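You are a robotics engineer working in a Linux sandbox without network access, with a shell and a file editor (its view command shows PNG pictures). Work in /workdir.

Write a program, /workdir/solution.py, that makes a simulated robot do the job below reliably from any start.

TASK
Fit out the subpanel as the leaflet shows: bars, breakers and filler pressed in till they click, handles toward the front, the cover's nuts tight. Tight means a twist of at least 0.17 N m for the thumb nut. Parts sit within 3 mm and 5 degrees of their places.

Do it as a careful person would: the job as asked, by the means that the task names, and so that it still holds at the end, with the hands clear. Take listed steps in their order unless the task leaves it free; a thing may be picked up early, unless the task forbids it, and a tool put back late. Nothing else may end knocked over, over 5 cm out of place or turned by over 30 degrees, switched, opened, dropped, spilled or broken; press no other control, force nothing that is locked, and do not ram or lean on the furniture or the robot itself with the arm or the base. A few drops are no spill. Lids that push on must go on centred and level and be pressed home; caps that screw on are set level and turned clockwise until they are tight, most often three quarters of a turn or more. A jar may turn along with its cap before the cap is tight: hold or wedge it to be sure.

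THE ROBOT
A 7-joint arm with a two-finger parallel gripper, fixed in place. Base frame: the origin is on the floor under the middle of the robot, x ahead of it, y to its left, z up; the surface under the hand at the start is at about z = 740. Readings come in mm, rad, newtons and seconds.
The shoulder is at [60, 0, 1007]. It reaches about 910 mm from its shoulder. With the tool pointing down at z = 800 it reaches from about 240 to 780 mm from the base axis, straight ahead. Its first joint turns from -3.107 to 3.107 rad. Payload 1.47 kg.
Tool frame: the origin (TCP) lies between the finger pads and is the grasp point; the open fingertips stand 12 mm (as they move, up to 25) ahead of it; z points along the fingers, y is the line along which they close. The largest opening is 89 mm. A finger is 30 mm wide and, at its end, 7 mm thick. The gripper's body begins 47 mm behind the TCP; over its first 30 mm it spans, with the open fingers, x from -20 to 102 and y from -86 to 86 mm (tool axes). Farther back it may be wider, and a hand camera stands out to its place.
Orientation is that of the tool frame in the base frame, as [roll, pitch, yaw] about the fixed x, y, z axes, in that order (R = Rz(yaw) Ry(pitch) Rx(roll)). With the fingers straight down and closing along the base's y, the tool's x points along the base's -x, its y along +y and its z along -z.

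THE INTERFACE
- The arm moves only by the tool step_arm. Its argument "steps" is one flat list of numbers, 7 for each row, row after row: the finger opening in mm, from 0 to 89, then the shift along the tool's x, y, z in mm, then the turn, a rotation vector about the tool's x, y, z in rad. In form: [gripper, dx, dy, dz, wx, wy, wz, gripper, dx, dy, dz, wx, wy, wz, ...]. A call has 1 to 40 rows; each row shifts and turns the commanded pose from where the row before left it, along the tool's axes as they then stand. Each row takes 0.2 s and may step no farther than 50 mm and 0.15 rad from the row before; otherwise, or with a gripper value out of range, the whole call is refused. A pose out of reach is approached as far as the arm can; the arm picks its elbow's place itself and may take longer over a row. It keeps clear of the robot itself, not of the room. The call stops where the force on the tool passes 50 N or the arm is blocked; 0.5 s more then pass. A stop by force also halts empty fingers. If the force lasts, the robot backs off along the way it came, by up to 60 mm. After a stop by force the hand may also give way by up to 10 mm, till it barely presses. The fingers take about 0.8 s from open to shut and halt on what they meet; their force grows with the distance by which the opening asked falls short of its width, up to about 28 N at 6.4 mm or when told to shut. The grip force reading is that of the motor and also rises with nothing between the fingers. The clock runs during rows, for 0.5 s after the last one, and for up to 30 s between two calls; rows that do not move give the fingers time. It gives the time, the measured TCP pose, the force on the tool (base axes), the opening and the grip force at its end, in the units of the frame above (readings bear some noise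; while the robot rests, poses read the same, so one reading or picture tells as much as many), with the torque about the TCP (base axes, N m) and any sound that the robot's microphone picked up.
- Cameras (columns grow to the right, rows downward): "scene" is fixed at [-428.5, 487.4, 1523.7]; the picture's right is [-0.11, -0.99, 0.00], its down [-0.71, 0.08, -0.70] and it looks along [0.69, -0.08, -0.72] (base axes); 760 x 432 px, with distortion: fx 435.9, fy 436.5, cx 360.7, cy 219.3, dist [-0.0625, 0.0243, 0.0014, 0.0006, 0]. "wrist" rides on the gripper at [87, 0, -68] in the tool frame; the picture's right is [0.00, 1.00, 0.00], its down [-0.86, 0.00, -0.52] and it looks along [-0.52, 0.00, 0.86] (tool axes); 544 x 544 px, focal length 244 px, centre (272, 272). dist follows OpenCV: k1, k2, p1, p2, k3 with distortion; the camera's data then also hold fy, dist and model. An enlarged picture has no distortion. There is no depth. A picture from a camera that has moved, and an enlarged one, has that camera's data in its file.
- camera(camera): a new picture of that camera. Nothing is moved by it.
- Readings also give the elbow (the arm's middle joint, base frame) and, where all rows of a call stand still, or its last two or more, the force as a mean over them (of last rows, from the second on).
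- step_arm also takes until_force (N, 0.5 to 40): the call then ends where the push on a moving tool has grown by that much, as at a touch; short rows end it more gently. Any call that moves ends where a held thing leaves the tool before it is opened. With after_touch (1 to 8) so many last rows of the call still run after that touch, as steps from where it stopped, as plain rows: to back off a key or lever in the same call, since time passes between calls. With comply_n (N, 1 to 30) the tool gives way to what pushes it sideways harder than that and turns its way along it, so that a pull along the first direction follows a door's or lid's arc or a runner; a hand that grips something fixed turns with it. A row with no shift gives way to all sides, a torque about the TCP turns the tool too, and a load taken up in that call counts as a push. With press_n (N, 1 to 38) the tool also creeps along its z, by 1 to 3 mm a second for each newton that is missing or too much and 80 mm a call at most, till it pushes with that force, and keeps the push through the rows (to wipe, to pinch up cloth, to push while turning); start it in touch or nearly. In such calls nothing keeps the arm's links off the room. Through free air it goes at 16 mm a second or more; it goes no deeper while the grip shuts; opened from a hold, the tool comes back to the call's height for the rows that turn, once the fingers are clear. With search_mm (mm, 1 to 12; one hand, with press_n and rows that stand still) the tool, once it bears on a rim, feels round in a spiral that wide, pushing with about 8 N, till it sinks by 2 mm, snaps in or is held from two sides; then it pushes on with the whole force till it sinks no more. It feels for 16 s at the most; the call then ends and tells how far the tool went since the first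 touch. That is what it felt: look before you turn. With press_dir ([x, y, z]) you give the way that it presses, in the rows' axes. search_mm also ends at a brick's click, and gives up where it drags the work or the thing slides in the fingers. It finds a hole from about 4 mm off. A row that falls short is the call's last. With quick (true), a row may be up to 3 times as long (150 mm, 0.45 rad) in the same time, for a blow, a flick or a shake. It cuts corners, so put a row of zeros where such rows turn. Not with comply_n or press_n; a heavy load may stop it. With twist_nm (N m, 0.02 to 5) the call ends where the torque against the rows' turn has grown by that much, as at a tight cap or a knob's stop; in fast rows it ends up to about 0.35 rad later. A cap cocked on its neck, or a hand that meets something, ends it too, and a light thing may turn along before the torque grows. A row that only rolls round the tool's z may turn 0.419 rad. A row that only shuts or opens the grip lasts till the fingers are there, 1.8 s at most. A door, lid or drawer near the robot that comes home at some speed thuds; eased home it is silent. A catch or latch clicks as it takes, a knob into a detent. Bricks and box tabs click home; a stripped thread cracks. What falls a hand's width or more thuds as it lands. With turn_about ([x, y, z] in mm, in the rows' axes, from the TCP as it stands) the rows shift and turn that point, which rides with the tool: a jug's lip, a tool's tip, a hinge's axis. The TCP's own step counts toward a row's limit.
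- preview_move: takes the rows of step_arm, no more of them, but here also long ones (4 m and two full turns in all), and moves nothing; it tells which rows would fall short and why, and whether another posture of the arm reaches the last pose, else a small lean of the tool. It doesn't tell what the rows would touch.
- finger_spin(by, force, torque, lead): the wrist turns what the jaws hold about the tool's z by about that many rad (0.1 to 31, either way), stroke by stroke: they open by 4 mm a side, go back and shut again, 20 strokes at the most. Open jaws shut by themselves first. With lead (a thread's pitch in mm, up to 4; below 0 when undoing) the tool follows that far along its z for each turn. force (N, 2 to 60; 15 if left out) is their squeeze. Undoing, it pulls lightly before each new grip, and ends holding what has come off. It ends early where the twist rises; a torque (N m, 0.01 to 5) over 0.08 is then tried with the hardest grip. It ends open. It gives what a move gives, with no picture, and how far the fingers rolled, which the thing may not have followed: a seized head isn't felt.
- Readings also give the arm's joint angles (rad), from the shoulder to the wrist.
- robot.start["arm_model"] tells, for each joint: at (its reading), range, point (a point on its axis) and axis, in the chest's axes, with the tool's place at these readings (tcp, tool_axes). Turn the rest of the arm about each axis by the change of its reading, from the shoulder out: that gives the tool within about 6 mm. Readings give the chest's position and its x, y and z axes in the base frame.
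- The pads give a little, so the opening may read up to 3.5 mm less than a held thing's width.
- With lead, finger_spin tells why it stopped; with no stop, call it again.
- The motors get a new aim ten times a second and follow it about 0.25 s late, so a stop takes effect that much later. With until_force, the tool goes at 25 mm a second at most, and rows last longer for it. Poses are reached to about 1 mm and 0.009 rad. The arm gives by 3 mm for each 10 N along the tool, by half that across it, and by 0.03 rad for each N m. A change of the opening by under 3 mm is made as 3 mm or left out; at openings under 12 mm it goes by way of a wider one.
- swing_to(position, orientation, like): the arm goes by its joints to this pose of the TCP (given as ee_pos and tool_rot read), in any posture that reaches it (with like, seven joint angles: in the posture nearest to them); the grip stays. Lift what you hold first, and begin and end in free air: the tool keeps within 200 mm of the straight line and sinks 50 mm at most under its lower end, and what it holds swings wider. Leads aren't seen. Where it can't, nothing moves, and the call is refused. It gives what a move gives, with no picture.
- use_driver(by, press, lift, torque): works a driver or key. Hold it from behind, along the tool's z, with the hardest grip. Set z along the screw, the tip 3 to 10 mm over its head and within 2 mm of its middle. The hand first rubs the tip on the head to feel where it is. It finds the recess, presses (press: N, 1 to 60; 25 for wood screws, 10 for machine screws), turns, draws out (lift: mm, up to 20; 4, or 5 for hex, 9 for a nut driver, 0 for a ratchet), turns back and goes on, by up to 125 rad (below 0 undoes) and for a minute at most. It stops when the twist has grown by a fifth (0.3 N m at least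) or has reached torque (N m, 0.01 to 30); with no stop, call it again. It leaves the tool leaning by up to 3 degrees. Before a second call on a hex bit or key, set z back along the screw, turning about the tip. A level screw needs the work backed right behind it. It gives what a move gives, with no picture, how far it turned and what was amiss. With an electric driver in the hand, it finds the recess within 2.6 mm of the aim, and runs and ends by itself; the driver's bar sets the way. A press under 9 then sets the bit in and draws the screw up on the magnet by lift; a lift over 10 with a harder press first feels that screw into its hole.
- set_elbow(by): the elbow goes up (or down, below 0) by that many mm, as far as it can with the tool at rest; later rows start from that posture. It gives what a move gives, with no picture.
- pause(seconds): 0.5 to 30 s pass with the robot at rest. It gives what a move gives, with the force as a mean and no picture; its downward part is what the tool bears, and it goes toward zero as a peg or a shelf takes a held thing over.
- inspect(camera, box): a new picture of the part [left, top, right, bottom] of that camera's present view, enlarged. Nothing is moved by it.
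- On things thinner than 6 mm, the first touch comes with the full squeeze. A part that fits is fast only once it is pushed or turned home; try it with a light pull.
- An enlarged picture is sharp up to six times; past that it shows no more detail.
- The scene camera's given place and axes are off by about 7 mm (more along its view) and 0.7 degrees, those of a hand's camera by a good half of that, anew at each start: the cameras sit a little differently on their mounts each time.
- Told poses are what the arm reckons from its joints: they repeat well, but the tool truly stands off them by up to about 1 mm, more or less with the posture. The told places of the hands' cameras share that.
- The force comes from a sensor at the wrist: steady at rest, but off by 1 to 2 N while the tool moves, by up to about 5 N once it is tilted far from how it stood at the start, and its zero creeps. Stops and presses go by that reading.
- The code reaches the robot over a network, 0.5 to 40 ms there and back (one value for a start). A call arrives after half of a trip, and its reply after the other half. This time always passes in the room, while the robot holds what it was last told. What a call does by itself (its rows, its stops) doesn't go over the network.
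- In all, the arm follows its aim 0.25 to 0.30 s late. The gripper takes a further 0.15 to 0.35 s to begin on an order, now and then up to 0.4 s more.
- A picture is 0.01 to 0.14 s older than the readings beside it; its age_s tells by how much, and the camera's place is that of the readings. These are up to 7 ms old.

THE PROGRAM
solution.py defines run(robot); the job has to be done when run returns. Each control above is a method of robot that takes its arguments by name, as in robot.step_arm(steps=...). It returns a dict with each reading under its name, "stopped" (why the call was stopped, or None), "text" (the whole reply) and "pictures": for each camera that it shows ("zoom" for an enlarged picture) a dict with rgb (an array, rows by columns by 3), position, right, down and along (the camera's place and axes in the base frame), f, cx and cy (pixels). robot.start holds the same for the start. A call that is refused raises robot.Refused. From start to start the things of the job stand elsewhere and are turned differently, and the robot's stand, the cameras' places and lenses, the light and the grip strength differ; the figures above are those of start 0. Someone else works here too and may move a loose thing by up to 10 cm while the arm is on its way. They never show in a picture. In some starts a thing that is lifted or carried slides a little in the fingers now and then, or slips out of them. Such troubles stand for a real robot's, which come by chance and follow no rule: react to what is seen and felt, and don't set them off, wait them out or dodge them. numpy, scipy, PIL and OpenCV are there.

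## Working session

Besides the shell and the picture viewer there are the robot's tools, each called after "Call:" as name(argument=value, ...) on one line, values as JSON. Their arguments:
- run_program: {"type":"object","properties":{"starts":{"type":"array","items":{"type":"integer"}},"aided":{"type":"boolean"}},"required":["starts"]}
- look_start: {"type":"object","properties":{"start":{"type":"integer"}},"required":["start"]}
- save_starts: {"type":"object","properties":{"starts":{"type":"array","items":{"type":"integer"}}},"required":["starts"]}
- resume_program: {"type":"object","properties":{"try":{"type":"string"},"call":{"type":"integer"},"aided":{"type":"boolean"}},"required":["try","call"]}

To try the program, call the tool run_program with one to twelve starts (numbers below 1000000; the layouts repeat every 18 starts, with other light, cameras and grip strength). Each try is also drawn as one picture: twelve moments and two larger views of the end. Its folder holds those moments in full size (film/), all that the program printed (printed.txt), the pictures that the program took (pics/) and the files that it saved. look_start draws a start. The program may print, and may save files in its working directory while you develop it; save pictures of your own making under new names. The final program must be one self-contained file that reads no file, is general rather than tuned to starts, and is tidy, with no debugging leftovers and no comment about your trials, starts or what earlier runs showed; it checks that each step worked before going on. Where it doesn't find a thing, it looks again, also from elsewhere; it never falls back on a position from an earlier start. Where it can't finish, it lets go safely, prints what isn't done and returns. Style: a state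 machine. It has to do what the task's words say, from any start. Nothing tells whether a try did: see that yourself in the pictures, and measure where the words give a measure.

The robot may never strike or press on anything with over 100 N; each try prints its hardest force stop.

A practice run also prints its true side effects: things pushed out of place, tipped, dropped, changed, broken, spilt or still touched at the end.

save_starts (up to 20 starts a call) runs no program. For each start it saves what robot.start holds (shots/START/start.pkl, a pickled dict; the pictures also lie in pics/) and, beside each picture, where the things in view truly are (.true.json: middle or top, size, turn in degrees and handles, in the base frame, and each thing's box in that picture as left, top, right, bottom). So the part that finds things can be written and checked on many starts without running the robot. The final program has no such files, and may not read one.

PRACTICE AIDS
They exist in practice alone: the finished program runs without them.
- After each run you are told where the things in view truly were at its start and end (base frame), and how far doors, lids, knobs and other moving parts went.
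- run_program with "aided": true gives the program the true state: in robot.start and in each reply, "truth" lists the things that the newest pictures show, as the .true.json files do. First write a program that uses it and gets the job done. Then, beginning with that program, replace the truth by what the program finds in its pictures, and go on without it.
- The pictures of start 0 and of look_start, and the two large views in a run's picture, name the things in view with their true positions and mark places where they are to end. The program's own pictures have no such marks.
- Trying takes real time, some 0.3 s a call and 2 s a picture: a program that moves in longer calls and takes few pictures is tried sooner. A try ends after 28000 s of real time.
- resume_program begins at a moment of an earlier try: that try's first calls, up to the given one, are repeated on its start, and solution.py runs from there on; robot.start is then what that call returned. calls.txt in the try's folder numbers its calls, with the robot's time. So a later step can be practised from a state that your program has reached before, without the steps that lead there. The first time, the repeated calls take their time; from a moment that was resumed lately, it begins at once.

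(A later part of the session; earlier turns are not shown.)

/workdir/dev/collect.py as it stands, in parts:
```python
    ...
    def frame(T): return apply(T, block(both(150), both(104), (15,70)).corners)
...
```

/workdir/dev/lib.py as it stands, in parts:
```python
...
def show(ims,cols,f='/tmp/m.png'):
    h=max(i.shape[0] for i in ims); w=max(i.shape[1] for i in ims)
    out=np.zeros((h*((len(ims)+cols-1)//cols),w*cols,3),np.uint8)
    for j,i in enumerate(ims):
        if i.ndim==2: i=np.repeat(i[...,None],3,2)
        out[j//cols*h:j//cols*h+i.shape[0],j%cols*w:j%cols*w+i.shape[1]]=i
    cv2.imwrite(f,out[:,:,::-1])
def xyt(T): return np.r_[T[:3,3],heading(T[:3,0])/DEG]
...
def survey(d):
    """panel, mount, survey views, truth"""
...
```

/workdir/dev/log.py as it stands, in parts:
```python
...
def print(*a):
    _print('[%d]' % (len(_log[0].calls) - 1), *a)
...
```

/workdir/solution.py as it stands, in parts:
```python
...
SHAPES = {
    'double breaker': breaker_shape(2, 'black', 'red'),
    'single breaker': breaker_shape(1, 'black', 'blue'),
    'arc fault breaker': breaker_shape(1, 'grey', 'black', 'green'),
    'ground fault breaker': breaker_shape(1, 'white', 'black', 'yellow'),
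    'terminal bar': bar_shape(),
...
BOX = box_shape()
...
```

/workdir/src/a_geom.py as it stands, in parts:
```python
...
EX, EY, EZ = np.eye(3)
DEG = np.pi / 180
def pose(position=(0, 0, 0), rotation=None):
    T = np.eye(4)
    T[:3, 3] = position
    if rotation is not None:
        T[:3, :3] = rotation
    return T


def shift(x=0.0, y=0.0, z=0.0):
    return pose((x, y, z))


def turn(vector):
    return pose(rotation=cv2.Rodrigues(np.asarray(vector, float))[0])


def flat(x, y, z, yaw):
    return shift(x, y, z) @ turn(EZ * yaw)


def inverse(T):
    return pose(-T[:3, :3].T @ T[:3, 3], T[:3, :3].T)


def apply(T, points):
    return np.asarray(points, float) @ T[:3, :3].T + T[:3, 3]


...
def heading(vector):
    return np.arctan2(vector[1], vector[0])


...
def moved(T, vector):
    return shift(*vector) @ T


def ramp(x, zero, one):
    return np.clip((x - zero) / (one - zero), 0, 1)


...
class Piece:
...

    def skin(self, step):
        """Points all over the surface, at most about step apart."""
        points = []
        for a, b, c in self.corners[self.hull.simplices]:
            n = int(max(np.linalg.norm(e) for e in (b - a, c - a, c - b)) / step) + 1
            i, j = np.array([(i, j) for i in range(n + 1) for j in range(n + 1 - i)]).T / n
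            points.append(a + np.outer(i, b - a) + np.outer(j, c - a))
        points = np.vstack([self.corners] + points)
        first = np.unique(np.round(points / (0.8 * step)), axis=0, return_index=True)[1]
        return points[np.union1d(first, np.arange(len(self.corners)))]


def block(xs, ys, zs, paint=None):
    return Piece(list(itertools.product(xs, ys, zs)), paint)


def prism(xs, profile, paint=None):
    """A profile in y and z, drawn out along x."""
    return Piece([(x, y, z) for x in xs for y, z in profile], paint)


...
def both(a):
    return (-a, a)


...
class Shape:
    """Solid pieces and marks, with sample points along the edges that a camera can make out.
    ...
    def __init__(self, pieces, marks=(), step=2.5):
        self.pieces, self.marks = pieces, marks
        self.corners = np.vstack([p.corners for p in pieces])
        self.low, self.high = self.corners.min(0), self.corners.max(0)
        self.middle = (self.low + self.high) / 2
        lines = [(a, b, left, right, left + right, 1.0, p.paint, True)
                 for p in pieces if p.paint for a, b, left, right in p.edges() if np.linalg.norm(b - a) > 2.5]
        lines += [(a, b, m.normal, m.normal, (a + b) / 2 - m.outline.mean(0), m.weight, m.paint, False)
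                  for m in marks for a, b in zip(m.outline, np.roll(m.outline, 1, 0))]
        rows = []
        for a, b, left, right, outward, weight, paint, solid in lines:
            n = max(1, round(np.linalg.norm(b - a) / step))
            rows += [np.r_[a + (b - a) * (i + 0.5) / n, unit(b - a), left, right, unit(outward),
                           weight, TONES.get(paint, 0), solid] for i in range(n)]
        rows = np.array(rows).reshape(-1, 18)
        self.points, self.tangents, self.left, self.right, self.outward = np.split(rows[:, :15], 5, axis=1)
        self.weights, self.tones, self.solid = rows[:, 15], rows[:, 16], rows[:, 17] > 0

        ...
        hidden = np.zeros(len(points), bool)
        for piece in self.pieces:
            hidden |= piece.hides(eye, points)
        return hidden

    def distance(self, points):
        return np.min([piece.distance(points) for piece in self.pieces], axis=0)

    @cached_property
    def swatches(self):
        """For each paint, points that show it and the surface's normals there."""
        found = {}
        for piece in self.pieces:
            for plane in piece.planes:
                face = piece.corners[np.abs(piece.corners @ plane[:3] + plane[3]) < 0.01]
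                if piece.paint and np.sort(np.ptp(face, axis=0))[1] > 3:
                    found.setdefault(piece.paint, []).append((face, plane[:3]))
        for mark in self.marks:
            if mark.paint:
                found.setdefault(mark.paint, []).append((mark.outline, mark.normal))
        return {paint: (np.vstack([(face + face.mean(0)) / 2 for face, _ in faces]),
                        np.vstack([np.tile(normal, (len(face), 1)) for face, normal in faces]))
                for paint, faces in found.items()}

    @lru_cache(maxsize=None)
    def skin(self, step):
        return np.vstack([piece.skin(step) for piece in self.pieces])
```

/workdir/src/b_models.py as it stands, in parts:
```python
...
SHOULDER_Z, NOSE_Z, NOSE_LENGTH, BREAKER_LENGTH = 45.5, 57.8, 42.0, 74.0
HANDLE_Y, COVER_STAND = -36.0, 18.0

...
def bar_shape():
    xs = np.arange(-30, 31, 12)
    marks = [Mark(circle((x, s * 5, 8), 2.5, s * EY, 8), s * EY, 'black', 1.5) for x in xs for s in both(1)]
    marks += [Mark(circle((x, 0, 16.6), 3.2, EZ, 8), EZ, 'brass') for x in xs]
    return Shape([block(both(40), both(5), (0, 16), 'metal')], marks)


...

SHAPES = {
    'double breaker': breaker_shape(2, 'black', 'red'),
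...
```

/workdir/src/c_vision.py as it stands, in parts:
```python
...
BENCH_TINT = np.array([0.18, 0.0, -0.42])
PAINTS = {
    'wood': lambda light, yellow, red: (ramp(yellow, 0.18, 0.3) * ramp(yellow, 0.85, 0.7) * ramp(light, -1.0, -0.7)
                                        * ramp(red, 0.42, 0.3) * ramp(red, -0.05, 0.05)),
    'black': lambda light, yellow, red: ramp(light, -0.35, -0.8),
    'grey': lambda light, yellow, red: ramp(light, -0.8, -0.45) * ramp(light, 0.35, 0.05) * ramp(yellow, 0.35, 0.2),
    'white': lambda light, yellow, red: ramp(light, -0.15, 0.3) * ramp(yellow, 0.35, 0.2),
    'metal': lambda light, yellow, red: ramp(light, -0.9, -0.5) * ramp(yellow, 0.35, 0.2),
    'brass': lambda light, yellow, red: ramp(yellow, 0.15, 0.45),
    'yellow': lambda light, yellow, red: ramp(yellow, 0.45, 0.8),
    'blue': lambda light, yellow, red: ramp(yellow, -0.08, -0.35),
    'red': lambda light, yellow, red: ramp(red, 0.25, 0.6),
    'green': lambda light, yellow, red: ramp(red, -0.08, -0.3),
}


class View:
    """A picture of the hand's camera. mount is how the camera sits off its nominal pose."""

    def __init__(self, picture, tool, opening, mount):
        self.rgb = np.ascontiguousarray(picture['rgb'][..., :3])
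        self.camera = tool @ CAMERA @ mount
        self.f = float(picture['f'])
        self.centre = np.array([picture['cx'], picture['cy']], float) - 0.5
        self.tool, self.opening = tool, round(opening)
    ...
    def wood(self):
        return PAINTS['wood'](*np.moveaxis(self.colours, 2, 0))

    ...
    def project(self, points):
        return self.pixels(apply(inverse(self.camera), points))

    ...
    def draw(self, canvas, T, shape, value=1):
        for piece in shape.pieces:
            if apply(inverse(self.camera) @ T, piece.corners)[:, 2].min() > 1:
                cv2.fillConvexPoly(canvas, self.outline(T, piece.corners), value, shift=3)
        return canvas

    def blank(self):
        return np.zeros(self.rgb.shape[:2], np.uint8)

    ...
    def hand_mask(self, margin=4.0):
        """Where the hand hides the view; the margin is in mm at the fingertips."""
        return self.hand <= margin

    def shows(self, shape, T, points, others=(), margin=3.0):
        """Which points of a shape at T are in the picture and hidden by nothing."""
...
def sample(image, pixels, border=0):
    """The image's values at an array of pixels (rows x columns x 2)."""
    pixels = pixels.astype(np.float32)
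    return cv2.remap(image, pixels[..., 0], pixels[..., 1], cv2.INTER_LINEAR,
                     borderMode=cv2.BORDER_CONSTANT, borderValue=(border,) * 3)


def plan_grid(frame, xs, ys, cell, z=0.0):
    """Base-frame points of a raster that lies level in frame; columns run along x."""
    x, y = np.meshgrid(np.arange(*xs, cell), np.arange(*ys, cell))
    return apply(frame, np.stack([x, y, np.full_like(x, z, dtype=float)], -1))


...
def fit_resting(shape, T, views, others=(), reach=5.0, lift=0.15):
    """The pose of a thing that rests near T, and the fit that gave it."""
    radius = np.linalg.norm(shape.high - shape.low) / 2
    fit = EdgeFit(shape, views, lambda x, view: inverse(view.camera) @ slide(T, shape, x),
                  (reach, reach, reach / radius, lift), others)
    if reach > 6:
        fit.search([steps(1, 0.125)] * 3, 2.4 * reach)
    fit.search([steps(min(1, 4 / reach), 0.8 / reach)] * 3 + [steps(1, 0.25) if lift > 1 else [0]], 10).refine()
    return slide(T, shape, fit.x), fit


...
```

View /tmp/m.png

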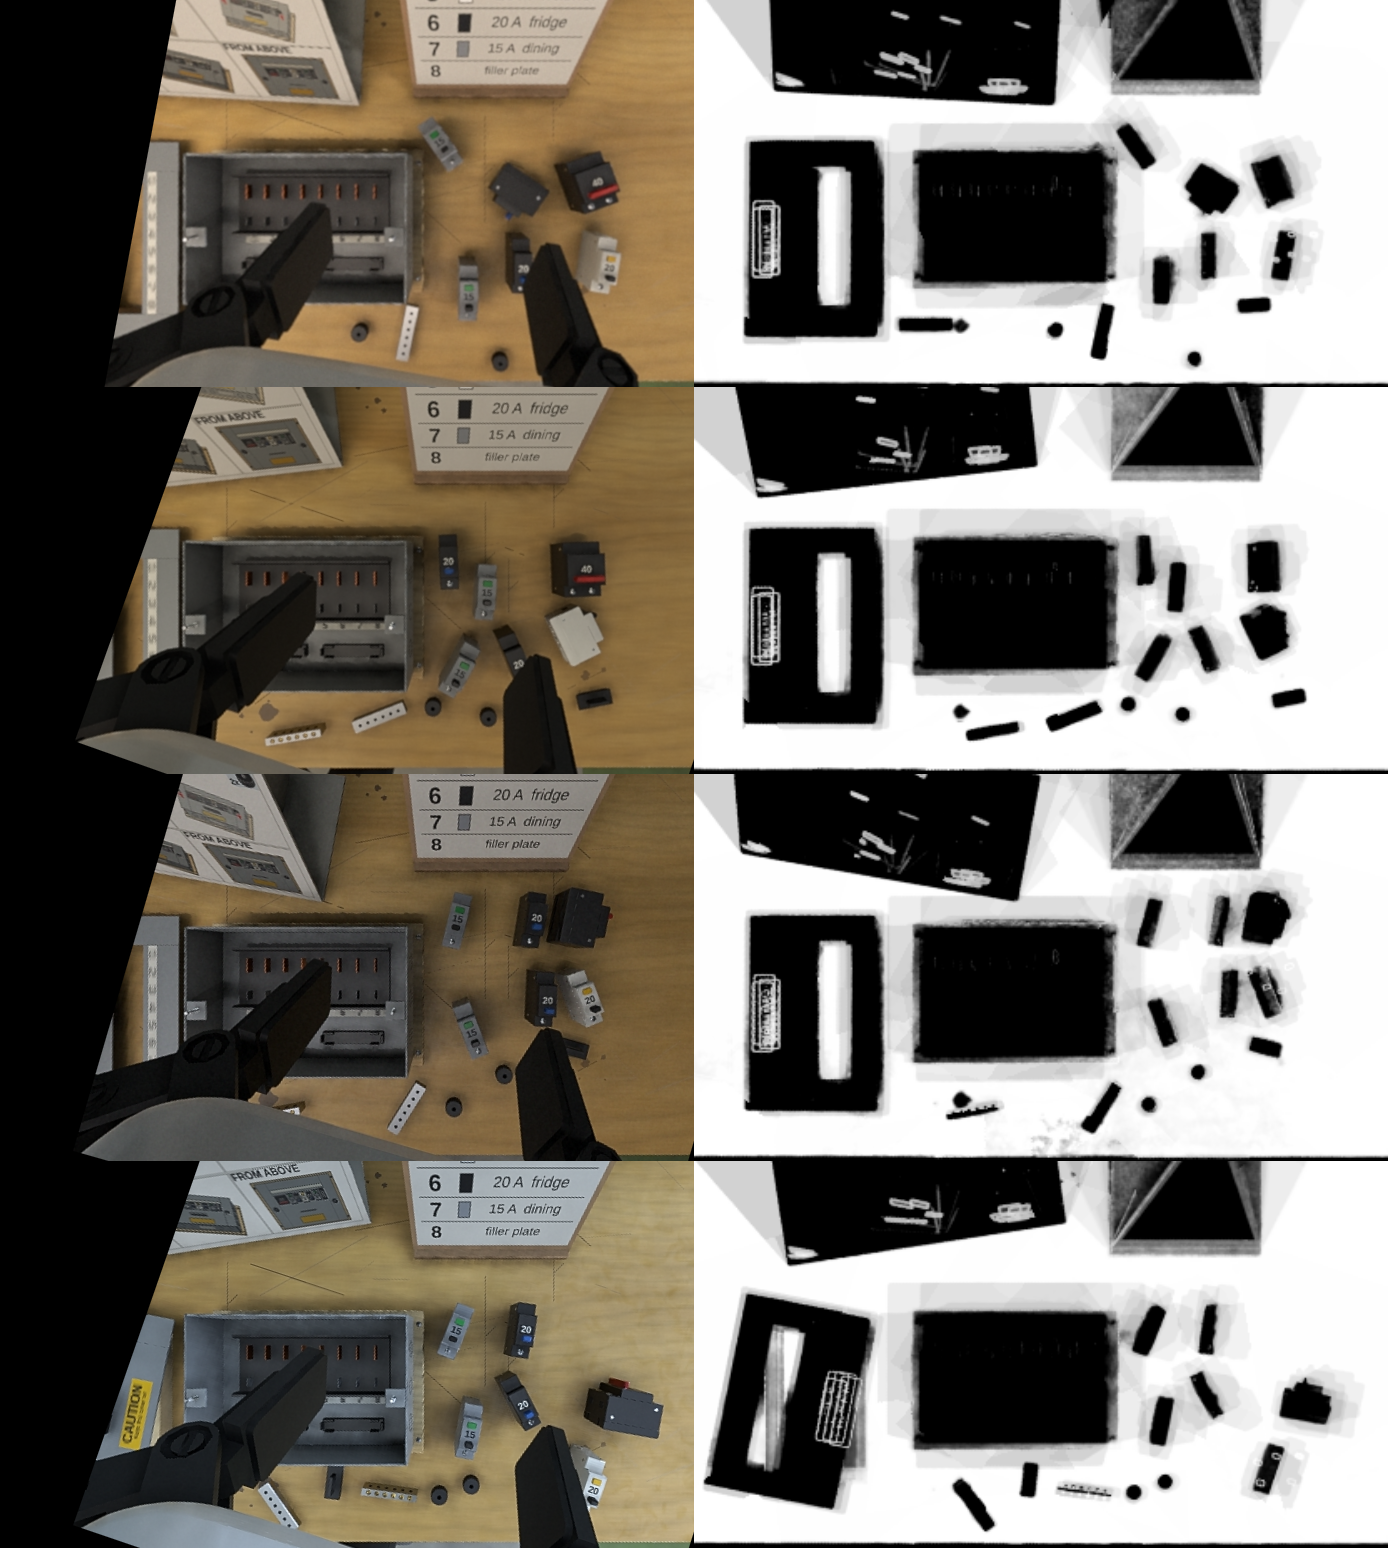

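```bash
cd /workdir; cat > /tmp/c.py <<'E'
exec(open('/workdir/dev/lib.py').read())
W=['terminal bar']*2+['double breaker']+['arc fault breaker','single breaker']*2+['ground fault breaker','panel cover','thumb nut','thumb nut','filler plate']
np.set_printoptions(precision=2)
for d in '02345678':
    P,M,V,truth=survey('012_start'+d)
    def col(pts,T,shape=None,n=None):
        out=[]
        for v in V:
            ok=v.shows(shape or BOX,T,pts)
            if n is not None:
                s=apply(inverse(T),v.camera[:3,3])-pts; ok&=(s*n).sum(1)/np.linalg.norm(s,axis=1)>.6
            if ok.any(): out.append(sample(v.colours,v.project(apply(T,pts[ok]))[None])[0])
        return np.vstack(out) if out else np.full((1,3),np.nan)
    fr=col(np.array([(x,195,6.) for x in range(170,350,10)]),P)
    wd=col(np.array([(x,y,0.) for x in range(-450,600,40) for y in (-225,120)]),P)
    s=f'{d} frame {np.median(fr,0)} y-r {np.percentile(fr[:,1]-fr[:,2],[10,50,90])} wood y-r {np.percentile(wd[:,1]-wd[:,2],[5,10,50,90])}'
    for tr in truth:
        if 'fault' in tr['name'] and tr['tilt']==0:
            T=flat(*tr['centre'][:2],740,tr['yaw']*DEG); sh=SHAPES[tr['name']]
            T=fit_resting(sh,T,V)[0]
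            s+=f"\n    {tr['name'][:3]} top {np.median(col(np.array([(0,30,45.6),(8,30,45.6),(-8,-30,45.6),(9,0,58)]),T,sh,EZ),0)} side {np.median(col(np.array([(12.5,0,25.),(-12.5,0,25)]),T,sh),0)} button {np.median(col(np.array([(0,12,59.6)]),T,sh,EZ),0)}"
    print(s)
E
python /tmp/c.py
```

```text
0 frame [-0.34  0.24  0.19] y-r [0.03 0.05 0.07] wood y-r [0.01 0.03 0.21 0.25]
    arc top [-0.13  0.   -0.01] side [-0.47  0.06  0.05] button [-0.07  0.42 -0.6 ]
    gro top [0.31 0.04 0.  ] side [-0.12  0.13  0.07] button [0.16 0.87 0.18]
    arc top [-0.18 -0.   -0.02] side [-0.45  0.06  0.03] button [-0.14  0.53 -0.69]
2 frame [-0.3   0.25  0.19] y-r [0.03 0.06 0.08] wood y-r [0.04 0.06 0.22 0.27]
    arc top [-0.1   0.02 -0.01] side [-0.56  0.09  0.05] button [-0.06  0.43 -0.57]
    gro top [ 0.28  0.05 -0.  ] side [-0.09  0.16  0.06] button [0.13 0.74 0.18]
    arc top [-0.12  0.01 -0.02] side [-0.47  0.09  0.05] button [-0.13  0.49 -0.62]
3 frame [-0.31  0.23  0.19] y-r [0.03 0.04 0.06] wood y-r [0.02 0.04 0.22 0.26]
    arc top [-0.1  -0.01 -0.02] side [-0.57  0.12  0.06] button [-0.06  0.47 -0.64]
    arc top [-0.13 -0.01 -0.02] side [-0.49  0.09  0.03] button [-0.12  0.49 -0.67]
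4 frame [-0.31  0.23  0.18] y-r [0.04 0.06 0.07] wood y-r [0.02 0.04 0.22 0.26]
    arc top [-0.14 -0.01 -0.03] side [-0.39  0.14  0.07] button [-0.09  0.41 -0.54]
    gro top [ 0.3   0.04 -0.01] side [-0.13  0.12  0.04] button [0.17 0.87 0.18]
    arc top [-0.17 -0.01 -0.03] side [-0.46  0.08  0.03] button [-0.13  0.49 -0.69]
5 frame [-0.28  0.25  0.19] y-r [0.04 0.06 0.07] wood y-r [0.04 0.16 0.23 0.27]
    arc top [-0.12 -0.   -0.02] side [-0.53  0.17  0.08] button [-0.04  0.46 -0.61]
    arc top [-0.11 -0.   -0.02] side [-0.62  0.06  0.04] button [-0.08  0.48 -0.65]
6 frame [-0.21  0.22  0.17] y-r [0.03 0.05 0.06] wood y-r [-0.    0.02  0.21  0.26]
    arc top [ 0.02 -0.02 -0.04] side [-0.46  0.09  0.05] button [ 0.04  0.5  -0.74]
    gro top [ 0.4   0.02 -0.02] side [-0.28  0.07  0.03] button [0.22 1.09 0.19]
    arc top [-0.04 -0.03 -0.04] side [-0.67  0.16  0.07] button [-0.03  0.51 -0.75]
7 frame [-0.34  0.24  0.2 ] y-r [0.02 0.04 0.05] wood y-r [0.03 0.16 0.22 0.26]
    arc top [-0.06 -0.03 -0.02] side [-0.52  0.05  0.03] button [-0.04  0.42 -0.55]
    gro top [0.32 0.02 0.  ] side [-0.23  0.14  0.09] button [0.21 0.91 0.19]
    arc top [-0.17 -0.03 -0.02] side [-0.39  0.07  0.04] button [-0.11  0.54 -0.74]
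8 frame [-0.32  0.25  0.21] y-r [0.02 0.04 0.06] wood y-r [0.01 0.05 0.22 0.25]
    arc top [-0.06 -0.01 -0.01] side [-0.44  0.03  0.04] button [-0.05  0.47 -0.64]
    gro top [0.31 0.03 0.  ] side [-0.32  0.13  0.06] button [0.17 0.91 0.2 ]
```

```bash
cd /workdir; python - <<'E'
import re
def sub(f,a,b):
    s=open(f).read(); assert s.count(a)==1,(f,a,s.count(a)); open(f,'w').write(s.replace(a,b))
f='src/c_vision.py'
s=open(f).read()
i=s.index("PAINTS = {"); j=s.index("class View:")
s=s[:i]+'''PAINTS = {
    'wood': lambda light, yellow, red: (ramp(yellow, 0.18, 0.3) * ramp(yellow, 0.75, 0.62) * ramp(light, -1.0, -0.7)
                                        * ramp(yellow - red, 0.07, 0.14) * ramp(red, -0.05, 0.05)),
    'black': lambda light, yellow, red: ramp(light, -0.3, -0.7),
    'grey': lambda light, yellow, red: ramp(light, -0.65, -0.35) * ramp(light, 0.22, 0.05) * ramp(yellow, 0.35, 0.2),
    'white': lambda light, yellow, red: ramp(light, 0.0, 0.22) * ramp(yellow, 0.35, 0.2),
    'metal': lambda light, yellow, red: ramp(light, -0.9, -0.5) * ramp(yellow, 0.35, 0.2),
    'yellow': lambda light, yellow, red: ramp(yellow, 0.45, 0.75),
    'blue': lambda light, yellow, red: ramp(yellow, -0.08, -0.35),
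    'red': lambda light, yellow, red: ramp(red, 0.25, 0.6),
    'green': lambda light, yellow, red: ramp(red, -0.08, -0.3),
}


'''+s[j:]
open(f,'w').write(s)
sub('src/b_models.py',"EZ, 8), EZ, 'brass') for x","EZ, 8), EZ) for x")

f='src/a_geom.py'
s=open(f).read()
i=s.index("    def skin(self, step):\n        \"\"\"Points all"); j=s.index("def block(")
s=s[:i].rstrip()+"\n\n\n"+s[j:]
i=s.index("    @lru_cache(maxsize=None)\n    def skin")
s=s[:i]+'''    @cached_property
    def hulls(self):
        """The pieces' corners as one array, and the normals of all their faces."""
        most = max(len(piece.corners) for piece in self.pieces)
        normals = np.vstack([piece.planes[:, :3] for piece in self.pieces])
        normals *= np.sign(normals @ (0.31, 0.57, 0.76))[:, None]
        return (np.array([np.resize(piece.corners, (most, 3)) for piece in self.pieces]),
                np.unique(normals.round(4), axis=0))


def gap(one, other, rise=0.0):
    """A lower bound of the distance between two solids (shape, pose), while the first one rises."""
    (a, A), (b, B) = one, other
    apart = apply(B, b.middle) - apply(A, a.middle)
    apart[2] -= np.clip(apart[2], 0, rise)
    rough = np.linalg.norm(apart) - a.radius - b.radius
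    if rough > 25:
        return rough
    edges = np.cross(np.vstack([A[:3, :3].T, EZ])[:, None], np.vstack([B[:3, :3].T, EZ])).reshape(-1, 3)
    lengths = np.linalg.norm(edges, axis=1)
    axes = np.vstack([a.hulls[1] @ A[:3, :3].T, b.hulls[1] @ B[:3, :3].T, (edges / (lengths[:, None] + 1e-9))[lengths > 0.01]])
    first, second = apply(A, a.hulls[0]) @ axes.T, apply(B, b.hulls[0]) @ axes.T
    low, high = first.min(1) + rise * np.minimum(axes[:, 2], 0), first.max(1) + rise * np.maximum(axes[:, 2], 0)
    return np.maximum(low[:, None] - second.max(1), second.min(1) - high[:, None]).max(2).min()


def lowest(shape, T):
    return apply(T, shape.corners)[:, 2].min()
'''
s=s.replace("        self.middle = (self.low + self.high) / 2\n","        self.middle, self.radius = (self.low + self.high) / 2, np.linalg.norm(self.high - self.low) / 2\n")
open(f,'w').write(s)
sub('src/c_vision.py',"    radius = np.linalg.norm(shape.high - shape.low) / 2\n","")
sub('src/c_vision.py',"(reach, reach, reach / radius, lift)","(reach, reach, reach / shape.radius, lift)")
E
cat > src/e_scene.py <<'E'


# ---------------------------------------------------------------- finding the parts

@dataclass(eq=False)
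class Thing:
    kind: str
    pose: np.ndarray

    @property
    def shape(self):
        return SHAPES[self.kind]

    @property
    def solid(self):
        return self.shape, self.pose

    @property
    def middle(self):
        return apply(self.pose, self.shape.middle)

    @property
    def upright(self):
        return self.pose[2, 2] > 0.95


def rested(kind, rotation, height=0.0):
    """The pose of a thing so turned, with its middle over the origin and its lowest point at height."""
    middle = apply(rotation, SHAPES[kind].middle)
    return moved(rotation, (-middle[0], -middle[1], height - lowest(SHAPES[kind], rotation)))


def rests(kind):
    """The ways in which a thing lies, leaving out its twins."""
    if kind == 'panel cover':
        return [rested(kind, np.eye(4), COVER_STAND)]
    tips = [np.zeros(3)]
    if 'breaker' in kind:
        tips += [EY * np.pi / 2]
    if kind == 'terminal bar':
        tips += [EX * np.pi / 2]
    return [rested(kind, turn(tip)) for tip in tips]


def family(kind):
    """The kinds that have the same shape as this one."""
    return [other for other, shape in SHAPES.items() if np.allclose(shape.high, SHAPES[kind].high)]


def twins(thing):
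    """The thing, and the same thing the other way round, which fills the same room."""
    if thing.kind in ('thumb nut', 'filler plate'):
        return [thing]
    middle = thing.shape.pieces[0].corners.mean(0)
    half_turn = shift(*middle) @ turn((EY if thing.kind == 'terminal bar' else EZ) * np.pi) @ shift(*-middle)
    return [thing, Thing(thing.kind, thing.pose @ half_turn)]


def near(middle, solids, distance):
    """The solids whose surface may come within a distance of a point."""
    return [(shape, T) for shape, T in solids
            if shape.distance(apply(inverse(T), middle)[None])[0] < distance]


def glimpses(thing, points, normals, views, others):
    """For each view, how well it shows each of some points on a thing, and their colours."""
    for view in views:
        sight = apply(inverse(thing.pose), view.camera[:3, 3]) - points
        distance = np.linalg.norm(sight, axis=1)
        weights = np.maximum((sight * normals).sum(1) / distance - 0.2, 0) * view.f / distance
        weights[weights > 0] *= view.shows(*thing.solid, points[weights > 0], others)
        colours = sample(view.colours, view.project(apply(thing.pose, points))[None])[0]
        colours[:, 0] += SHADE * (1 - normals @ thing.pose[2, :3])
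        yield weights, colours


def paint_match(thing, views, others):
    """How well the thing's paints show where they should, from 0 to 1."""
    scores = []
    for paint, (points, normals) in thing.shape.swatches.items():
        total, weight = 0.5, 2.0
        for weights, colours in glimpses(thing, points, normals, views, others):
            total, weight = total + weights @ PAINTS[paint](*colours.T), weight + weights.sum()
        scores.append(total / weight)
    return float(np.mean(scores))


def screw_match(bar, views, others):
    """How well a bar's top shows the even beat of its screws, from 0 to 1."""
    xs = np.arange(-35.5, 36)
    points = np.array([(x, y, 16.3) for x in xs for y in both(1.5)])
    wave = np.exp(2j * np.pi * points[:, 0] / SCREW_PITCH)
    total, weight = 0.01, 0.02
    for weights, colours in glimpses(bar, points, np.tile(EZ, (len(points), 1)), views, others):
        if np.mean(weights > 0) > 0.9:
            ripple = colours - ndimage.uniform_filter1d(colours, 24, axis=0)
            beat = np.linalg.norm(wave @ ripple) / len(wave)
            total, weight = total + weights.mean() * ramp(beat, 0.01, 0.035), weight + weights.mean()
    return total / weight


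def identify(guess, kinds, views, others, reach=5.0):
    """Which of some kinds fills the room of a guess, and which way round; with its edges' fit."""
    others = near(guess.middle, others, 130)
    match = screw_match if guess.kind == 'terminal bar' else paint_match
    for reach in (reach, 2.5):
        options = [twin for kind in kinds for twin in twins(Thing(kind, guess.pose))]
        guess = max(options, key=lambda thing: match(thing, views, others))
        guess.pose, fit = fit_resting(*guess.solid, views, others, reach)
    return guess, fit


def confirmed(thing, fit, views, others):
    """Whether the views bear out that the thing is there."""
    return fit.support > 0.3 and paint_match(thing, views, near(thing.middle, others, 130)) > 0.4


class BenchMap:
    """Where some views show bare bench, as a raster in the panel frame."""

    CELL, XS, YS = 2.5, (-620, 720), (-330, 340)

    def __init__(self, panel, views):
        self.panel, self.views = panel, views
        self.local = plan_grid(np.eye(4), self.XS, self.YS, self.CELL)
        self.bare = self.bare_at(3.0)

    def bare_at(self, height):
        """How freely the views see the bench through each cell of a level plane."""
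        pixels = [view.project(apply(self.panel, self.local + EZ * height)) for view in self.views]
        seen = np.array([sample(np.float32(~view.hand_mask(6)), p) > 0.99 for view, p in zip(self.views, pixels)])
        wood = np.array([sample(view.wood, p) for view, p in zip(self.views, pixels)]) * seen
        return np.float32(0.65 * wood.max(0) + 0.35 * wood.sum(0) / np.maximum(seen.sum(0), 1))

    def footprint(self, shape, T):
        """The cells under a shape at T."""
        cells = np.zeros(self.bare.shape, np.uint8)
        for piece in shape.pieces:
            corners = (apply(inverse(self.panel) @ T, piece.corners)[:, :2] - (self.XS[0], self.YS[0])) / self.CELL
            cv2.fillConvexPoly(cells, cv2.convexHull(np.int32(corners * 8)), 1, shift=3)
        return cells > 0

    def matches(self, shape, rest, most=8):
        """Poses at which the shape's footprint is covered and has bare bench round it."""
        half = int(shape.radius / self.CELL) + 4
        best, yaws = np.full(self.bare.shape, -1.0), np.zeros(self.bare.shape)
        padded = np.pad(self.bare_at(min(apply(rest, shape.pieces[0].corners)[:, 2].max(), 20)), half)
        for yaw in np.arange(0, 360, 6) * DEG:
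            inside = np.zeros((2 * half + 1,) * 2, np.uint8)
            for piece in shape.pieces:
                corners = apply(turn(EZ * yaw) @ rest, piece.corners)[:, :2] / self.CELL + half
                cv2.fillConvexPoly(inside, cv2.convexHull(np.int32(np.round(corners * 8))), 1, shift=3)
            ring = cv2.dilate(inside, np.ones((5, 5), np.uint8)) - inside
            inside = cv2.erode(inside, cv2.getStructuringElement(cv2.MORPH_CROSS, (3, 3)))
            score = cv2.matchTemplate(padded, np.float32(ring / ring.sum() - inside / inside.sum()), cv2.TM_CCORR)
            yaws[score > best] = yaw
            best = np.maximum(best, score)
        rows, columns = np.nonzero((best == ndimage.maximum_filter(best, 9)) & (best > 0.4))
        return [(best[i], self.panel @ flat(*self.local[i], yaws[i]) @ rest)
                for i in sorted(zip(rows, columns), key=lambda i: -best[i])[:most]]

    def boards(self):
        """The boards that lean behind the work, each as a wedge that is sure to hold it."""
        x, y = self.local[..., 0], self.local[..., 1]
        covered = ndimage.binary_fill_holes((self.bare < 0.5) & (y > 118) & (y < 290))
        labels, count = ndimage.label(ndimage.binary_opening(covered, np.ones((7, 7))))
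        wedges = []
        for cells in (labels == label for label in range(1, count + 1)):
            columns = np.flatnonzero(cells[(y[:, 0] > 235) & (y[:, 0] < 260)].any(0))
            if len(columns) * self.CELL < 120:
                continue
            front = np.c_[x[0, columns], y[cells[:, columns].argmax(0), 0]]
            lines = [np.polyfit(*front[[i, i + len(front) // 3]].T, 1) for i in range(0, len(front) // 2, 3)]
            slope, height = max(lines, key=lambda line: (abs(np.polyval(line, front[:, 0]) - front[:, 1]) < 4).sum())
            if abs(slope) < 0.5:
                left, right = front[[0, -1], 0]
                wedges.append((board_shape((right - left) * np.hypot(1, slope)),
                               self.panel @ flat(left, height + slope * left, 0, np.arctan(slope))))
        return wedges


def silhouette_gain(solid, views, explained):
    """How much more than bare bench the shape would account for in the views, in mm^2."""
    gain = 0.0
    for view, done in zip(views, explained):
        fresh = (view.draw(view.blank(), solid[1], solid[0]) > 0) & (done == 0)
        distance = apply(inverse(view.camera), solid[1][:3, 3])[2]
        gain += (1 - 2 * view.wood[fresh]).sum() * (distance / view.f) ** 2
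    return gain


def find_things(bench, wanted, fixed):
    """As many of the wanted kinds as the map's views show, among fixed solids."""
    wanted, found, views = list(wanted), [], bench.views
    explained = [np.uint8(view.hand_mask()) for view in views]
    for view, done in zip(views, explained):
        for shape, T in fixed:
            view.draw(done, T, shape)
    guesses = [(Thing(kind, T), score) for kind in dict.fromkeys(family(kind)[0] for kind in wanted)
               for rest in rests(kind) for score, T in bench.matches(SHAPES[kind], rest)]
    guesses.sort(key=lambda guess: -guess[1] ** 2 * silhouette_gain(guess[0].solid, views, explained))
    taken = np.any([bench.footprint(*solid) for solid in fixed], axis=0)
    for guess, _ in guesses:
        if not set(family(guess.kind)) & set(wanted) or taken[bench.footprint(*guess.solid)].mean() > 0.25:
            continue
        closest = sorted(views, key=lambda view: np.linalg.norm(view.camera[:3, 3] - guess.middle))[:5]
        others = fixed + [thing.solid for thing in found]
        thing, fit = identify(guess, family(guess.kind), closest, others, 10 if guess.kind == 'panel cover' else 5)
        ok = thing.kind in wanted and confirmed(thing, fit, closest, others)
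        DEBUG.append((thing, ok, _, fit.support, paint_match(thing, closest, others), [round(float((screw_match if 'bar' in thing.kind else paint_match)(Thing(k, t.pose), closest, others)), 2) for k in family(thing.kind) for t in twins(thing)]))
        if ok:
            found.append(thing)
            wanted.remove(thing.kind)
            taken |= bench.footprint(*thing.solid)
    return found
DEBUG = []
E
python - <<'E'
def sub(f,a,b):
    s=open(f).read(); assert s.count(a)==1,(f,a,s.count(a)); open(f,'w').write(s.replace(a,b))
sub('/workdir/src/c_vision.py',"PAINTS = {","SHADE = 0.4  # how much darker an upright face is than a level one\nPAINTS = {")
sub('/workdir/src/b_models.py',"HANDLE_Y, COVER_STAND = -36.0, 18.0","HANDLE_Y, COVER_STAND, SCREW_PITCH = -36.0, 18.0, 12.0")
sub('/workdir/src/b_models.py',"xs = np.arange(-30, 31, 12)","xs = (np.arange(6) - 2.5) * SCREW_PITCH")
sub('/workdir/src/b_models.py',"SHAPES = {",'''def board_shape(width):
    """Room for a leaning board; origin at the left end of its bottom edge."""
    return Shape([prism((-10, width + 10), [(-4, 0), (-4, 14), (165, 275), (400, 275), (400, 0)])])


SHAPES = {''')
E
cat > /tmp/t.py <<'E'
exec(open('/workdir/dev/lib.py').read())
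W=['terminal bar']*2+['double breaker']+['arc fault breaker','single breaker']*2+['ground fault breaker','panel cover','thumb nut','thumb nut','filler plate']
for d in sys.argv[1:]:
    P,M,V,truth=survey(d); DEBUG.clear()
    t=time.time(); B=BenchMap(P,V); bo=B.boards(); F=find_things(B,W,[(BOX,P)]+bo); print(d,round(time.time()-t,1),len(F),[(xyt(inverse(P)@T).round()[[0,1,3]].tolist(),round(s.high[0])) for s,T in bo])
    for th,ok,sc,su,pm,al in DEBUG:
        tr=min(truth,key=lambda x:np.linalg.norm(x['centre']-th.middle)); e=th.middle-tr['centre']
        a=round((xyt(th.pose)[3]-tr['yaw']+180)%360-180) if th.upright else round((heading(th.pose[:3,2])/DEG-tr['yaw']+180)%360-180)
        good=tr['name']==th.kind and (tr['tilt']==0)==th.upright and np.abs(e).max()<2.6 and (not th.upright or abs(a)<3 or th.kind[:2] in('te','th','fi'))
        srt=sorted(al)[::-1]+[0]
        if not(ok and good) or su<.36 or pm<.5 or srt[0]-srt[1]<.15: print('  %-20s'%th.kind,'acc' if ok else 'rej','OK ' if good else 'BAD',e.round(1),tr['tilt'],a,np.round([sc,su,pm],2),al)
E
python /tmp/t.py 012_start{0,2,3,4,5,6,7,8}
```

```text
012_start0 3.6 12 [([-410.0, 181.0, 1.0], 443), ([143.0, 185.0, 0.0], 238)]
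  terminal bar         acc OK  [-1.7 -0.1  1.4] 90 90 [0.79 0.57 0.46] [0.5, 0.35]
012_start2 3.3 11 [([-365.0, 190.0, -2.0], 438), ([142.0, 188.0, -0.0], 235)]
  double breaker       acc OK  [ 0.   0.3 -0.7] 0 -1 [0.77 0.35 0.84] [0.84, 0.43]
  single breaker       acc OK  [-0.7 -0.1  0. ] 90 -178 [0.83 0.43 0.59] [0.59, 0.44, 0.31, 0.19, 0.28, 0.14]
  terminal bar         acc OK  [0.4 0.3 0.2] 90 90 [0.57 0.56 0.41] [0.5, 0.04]
  terminal bar         acc OK  [-0.2 -1.1  0.6] 90 -90 [0.69 0.5  0.4 ] [0.5, 0.5]
012_start3 3.4 11 [([-338.0, 173.0, 5.0], 434), ([142.0, 185.0, -0.0], 235)]
  arc fault breaker    rej BAD [  4.1   0.5 -21.4] 0 4 [0.57 0.17 0.35] [0.24, 0.23, 0.35, 0.29, 0.22, 0.16]
  terminal bar         acc OK  [-0.9  0.1  0.7] 90 -90 [0.67 0.58 0.43] [0.5, 0.05]
  terminal bar         acc OK  [-1.1  0.7  0.8] 90 90 [0.69 0.53 0.42] [0.5, 0.5]
012_start4 3.8 12 [([-395.0, 222.0, -7.0], 446), ([142.0, 185.0, -0.0], 235)]
  ground fault breaker acc OK  [ 0.5 -0.4 -0.1] 0 0 [0.56 0.44 0.44] [0.05, 0.07, 0.26, 0.14, 0.44, 0.24]
  terminal bar         rej BAD [ 2.2  0.5 -3.9] 0 -90 [0.85 0.3  0.32] [0.5, 0.05]
  terminal bar         rej BAD [ 1.6  1.5 -3.4] 0 -91 [0.82 0.25 0.33] [0.5, 0.06]
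012_start5 3.7 11 [([-405.0, 163.0, 6.0], 447), ([142.0, 187.0, -0.0], 238)]
  ground fault breaker acc OK  [ 0.5  1.  -0.4] 90 -178 [0.72 0.41 0.61] [0.03, 0.03, 0.32, 0.18, 0.61, 0.47]
  terminal bar         rej BAD [ 0.8 -1.7 -3.7] 0 -93 [0.85 0.23 0.34] [0.5, 0.5]
  terminal bar         rej OK  [ 0.1 -0.7  0.1] 90 -90 [0.69 0.57 0.38] [0.5, 0.09]
  terminal bar         rej BAD [2.1 3.7 2.9] 90 0 [0.54 0.34 0.4 ] [0.5, 0.1]
  terminal bar         acc OK  [-0.3  0.1 -0.7] 0 0 [0.55 0.56 0.47] [0.98, 0.5]
012_start6 3.8 12 [([-415.0, 211.0, -10.0], 456), ([143.0, 185.0, 0.0], 238)]
  double breaker       rej BAD [-5.6  7.1  9.3] 90 -176 [0.58 0.19 0.37] [0.37, 0.37]
  terminal bar         acc OK  [ 0.1 -1.5 -0. ] 90 -90 [0.74 0.56 0.47] [0.5, 0.06]
  thumb nut            acc OK  [-1.1 -0.3  0.1] 0 55 [0.88 0.49 0.47] [0.47]
  terminal bar         rej BAD [-0.3 -2.6 -4. ] 0 -86 [0.81 0.24 0.32] [0.5, 0.05]
012_start7 3.5 12 [([-352.0, 170.0, 9.0], 440), ([143.0, 185.0, 0.0], 238)]
  terminal bar         acc OK  [-0.8 -0.2  0. ] 90 -90 [0.65 0.61 0.44] [0.5, 0.09]
012_start8 3.7 12 [([-392.0, 146.0, 4.0], 444), ([143.0, 185.0, -0.0], 235)]
  arc fault breaker    acc OK  [ 0.3 -0.5 -0.6] 90 -179 [0.66 0.52 0.67] [0.05, 0.05, 0.67, 0.63, 0.36, 0.33]
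  terminal bar         acc OK  [-1.  -1.5 -0.1] 90 -90 [0.76 0.59 0.41] [0.5, 0.06]
  terminal bar         acc OK  [-0.  -0.3 -0.8] 90 -90 [0.79 0.55 0.44] [0.5, 0.08]
```

```bash
cd /workdir; cat > /tmp/c.py <<'E'
exec(open('/workdir/dev/lib.py').read())
ims=[]
for d in '234':
    P,M,V,truth=survey('012_start'+d)
    B=BenchMap(P,V)
    for z in (3,20,45): ims.append(cv2.resize(np.uint8(B.bare_at(z)[40:220,290:480]*255)[::-1],None,fx=2,fy=2))
    c=[t for t in truth if 'ground' in t['name']][0]['centre']
    v=sorted(V,key=lambda v:np.linalg.norm(v.camera[:3,3]-c))[1]; u=v.project(c)
    ims.append(cv2.resize(cv2.getRectSubPix(np.uint8(v.wood*255),(120,120),(float(u[0]),float(u[1]))),None,fx=3,fy=3))
    for r in rests('single breaker'): print(d,[(round(s,2),round(np.linalg.norm((T[:3,3]-c)[:2]))) for s,T in B.matches(SHAPES['single breaker'],r,14)])
show(ims,4)
E
rm -f /tmp/m.png; python /tmp/c.py | sed 's/np.float64//g'
```

```text
2 [((0.82), 292), ((0.75), 114), ((0.69), 274), ((0.66), 543), ((0.58), 149), ((0.57), 188), ((0.53), 767), ((0.52), 788), ((0.52), 795), ((0.52), 775), ((0.51), 641), ((0.51), 110), ((0.51), 114), ((0.51), 651)]
2 [((0.83), 152), ((0.72), 111), ((0.71), 120), ((0.63), 213), ((0.62), 160), ((0.57), 654), ((0.54), 280), ((0.54), 643), ((0.54), 25), ((0.54), 24), ((0.53), 135), ((0.53), 83), ((0.53), 635), ((0.52), 653)]
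3 [((0.79), 477), ((0.74), 370), ((0.68), 105), ((0.61), 214), ((0.58), 191), ((0.55), 25), ((0.54), 769), ((0.54), 788), ((0.52), 779), ((0.52), 647), ((0.52), 756), ((0.51), 195), ((0.5), 630), ((0.5), 199)]
3 [((0.85), 196), ((0.76), 35), ((0.69), 182), ((0.59), 651), ((0.57), 226), ((0.57), 237), ((0.56), 192), ((0.56), 127), ((0.55), 177), ((0.54), 632), ((0.53), 625), ((0.52), 658), ((0.52), 643), ((0.49), 747)]
4 [((0.69), 485), ((0.66), 205), ((0.66), 324), ((0.62), 208), ((0.59), 170), ((0.57), 77), ((0.56), 6), ((0.53), 734), ((0.53), 754), ((0.53), 181), ((0.52), 725), ((0.52), 747), ((0.52), 610), ((0.51), 599)]
4 [((0.83), 219), ((0.8), 79), ((0.72), 124), ((0.7), 112), ((0.58), 616), ((0.57), 153), ((0.57), 192), ((0.56), 188), ((0.55), 225), ((0.54), 602), ((0.53), 593), ((0.53), 23), ((0.52), 620), ((0.52), 611)]
```

View /tmp/m.png

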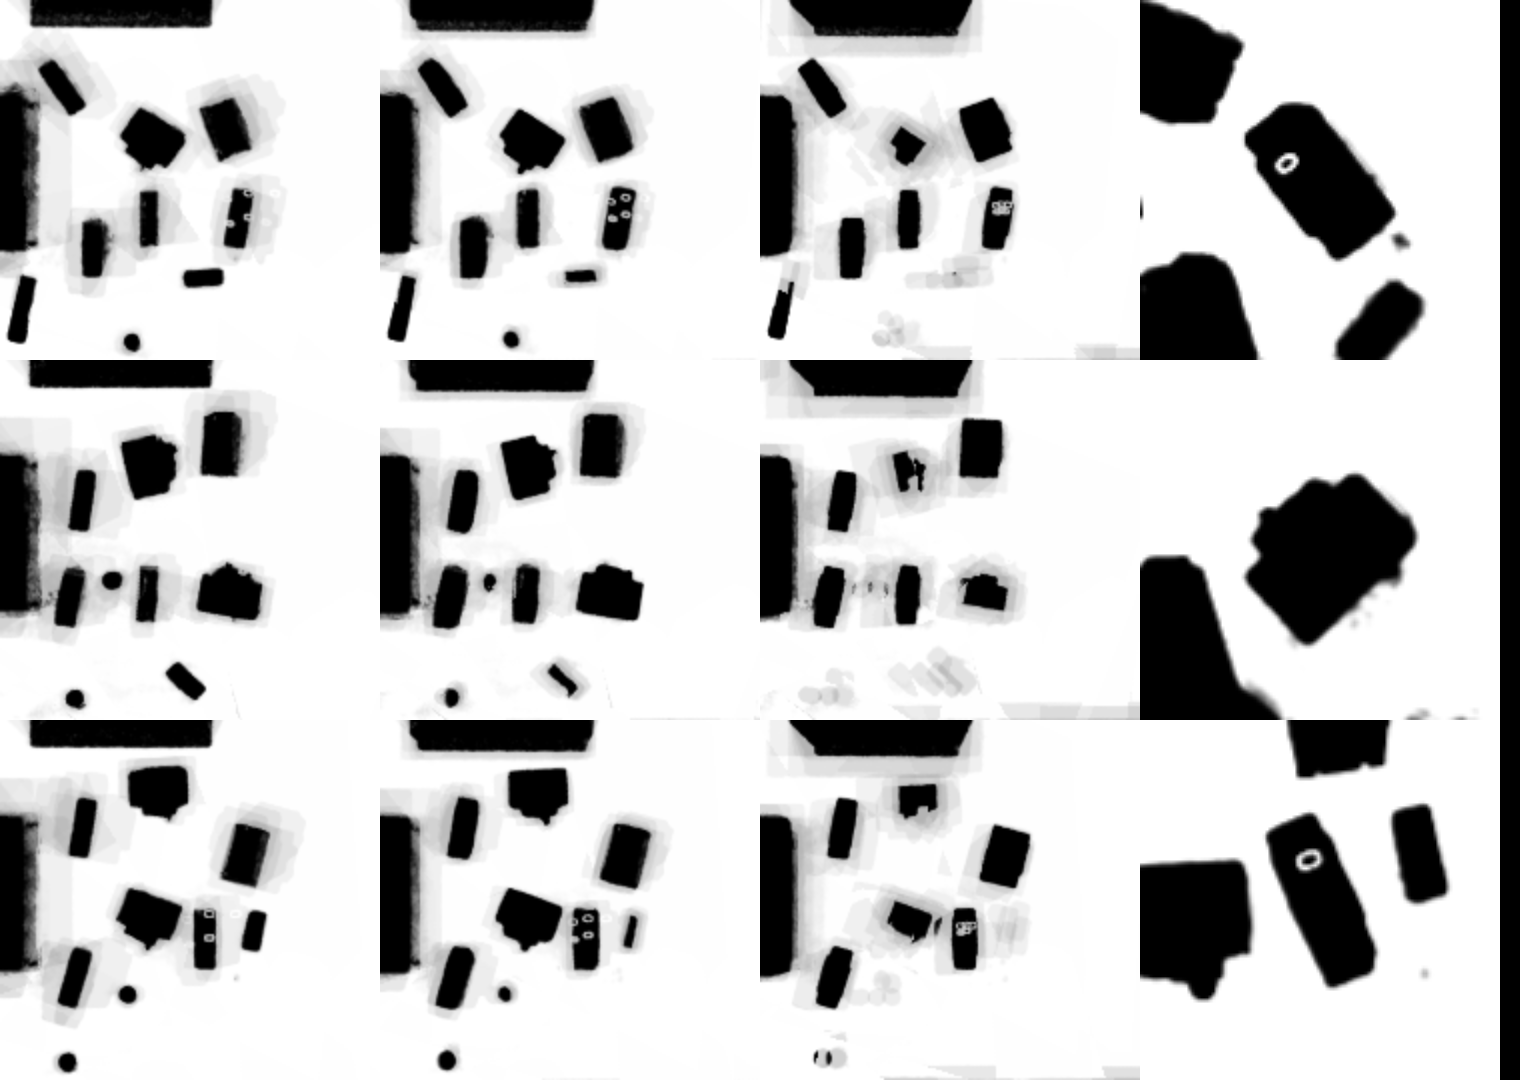

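```bash
cd /workdir; cat > dev/sub.py <<'E'
def sub(f,a,b):
    f='/workdir/src/'+[x for x in __import__('os').listdir('/workdir/src') if x.startswith(f+'_')][0]
    s=open(f).read(); assert s.count(a)==1,(f,a,s.count(a)); open(f,'w').write(s.replace(a,b))
def between(f,a,b,new):
    f='/workdir/src/'+[x for x in __import__('os').listdir('/workdir/src') if x.startswith(f+'_')][0]
    s=open(f).read(); assert s.count(a)==1,(f,a,s.count(a)); i=s.index(a); j=s.index(b,i+1) if b else len(s); open(f,'w').write(s[:i]+new+s[j:])
E
python - <<'E'
exec(open('/workdir/dev/sub.py').read())
sub('c',"        return PAINTS['wood'](*np.moveaxis(self.colours, 2, 0))","        return cv2.morphologyEx(PAINTS['wood'](*np.moveaxis(self.colours, 2, 0)), cv2.MORPH_OPEN, np.ones((3, 3)))")
sub('e',"self.bare_at(min(apply(rest, shape.pieces[0].corners)[:, 2].max(), 20))","self.bare_at(apply(rest, shape.pieces[0].corners)[:, 2].max())")
sub('e',"most=8","most=12")
sub('e',"return fit.support > 0.3 and paint_match(thing, views, near(thing.middle, others, 130)) > 0.4","return fit.support > 0.28 and fit.support * paint_match(thing, views, near(thing.middle, others, 130)) > 0.165")
E
sed -i 's/su<.36 or pm<.5 or srt\[0\]-srt\[1\]<.15/su*pm<.22/' /tmp/t.py; python /tmp/t.py 012_start{0,2,3,4,5,6,7,8}
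```

```text
012_start0 3.6 12 [([-410.0, 179.0, 2.0], 443), ([143.0, 185.0, 0.0], 238)]
012_start2 3.9 11 [([-365.0, 190.0, -2.0], 438), ([142.0, 188.0, -0.0], 235)]
  ground fault breaker rej OK  [-0.1  0.6 -0.6] 0 0 [0.6  0.41 0.4 ] [0.04, 0.05, 0.25, 0.17, 0.4, 0.2]
  arc fault breaker    rej BAD [  2.2  -1.7 -21.7] 0 2 [0.59 0.14 0.21] [0.09, 0.09, 0.21, 0.21, 0.18, 0.18]
  arc fault breaker    rej BAD [ -2.9   7.  -21.4] 0 -162 [0.58 0.13 0.21] [0.06, 0.06, 0.21, 0.21, 0.17, 0.17]
  terminal bar         acc OK  [-0.2 -1.1  0.6] 90 -90 [0.69 0.5  0.4 ] [0.5, 0.5]
012_start3 3.3 12 [([-338.0, 173.0, 5.0], 434), ([142.0, 185.0, -0.0], 235)]
012_start4 3.6 12 [([-395.0, 222.0, -7.0], 446), ([142.0, 185.0, -0.0], 235)]
  ground fault breaker acc OK  [ 0.5 -0.4 -0.1] 0 0 [0.65 0.45 0.44] [0.05, 0.07, 0.26, 0.14, 0.44, 0.24]
  terminal bar         rej BAD [ 1.6  1.5 -3.4] 0 -91 [0.84 0.25 0.33] [0.5, 0.06]
  terminal bar         rej BAD [ 2.2  0.5 -3.9] 0 -90 [0.85 0.3  0.32] [0.5, 0.05]
012_start5 3.7 12 [([-405.0, 163.0, 6.0], 447), ([142.0, 187.0, -0.0], 238)]
  terminal bar         rej BAD [ 0.8 -1.7 -3.7] 0 -93 [0.85 0.23 0.34] [0.5, 0.5]
  terminal bar         acc OK  [ 0.1 -0.7  0.1] 90 -90 [0.69 0.57 0.38] [0.5, 0.09]
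012_start6 3.7 12 [([-415.0, 211.0, -10.0], 456), ([143.0, 185.0, 0.0], 238)]
  terminal bar         rej BAD [-0.3 -2.6 -4. ] 0 -86 [0.8  0.24 0.32] [0.5, 0.05]
012_start7 3.5 12 [([-352.0, 170.0, 9.0], 440), ([143.0, 185.0, 0.0], 238)]
012_start8 3.6 12 [([-392.0, 146.0, 4.0], 444), ([143.0, 185.0, -0.0], 235)]
```

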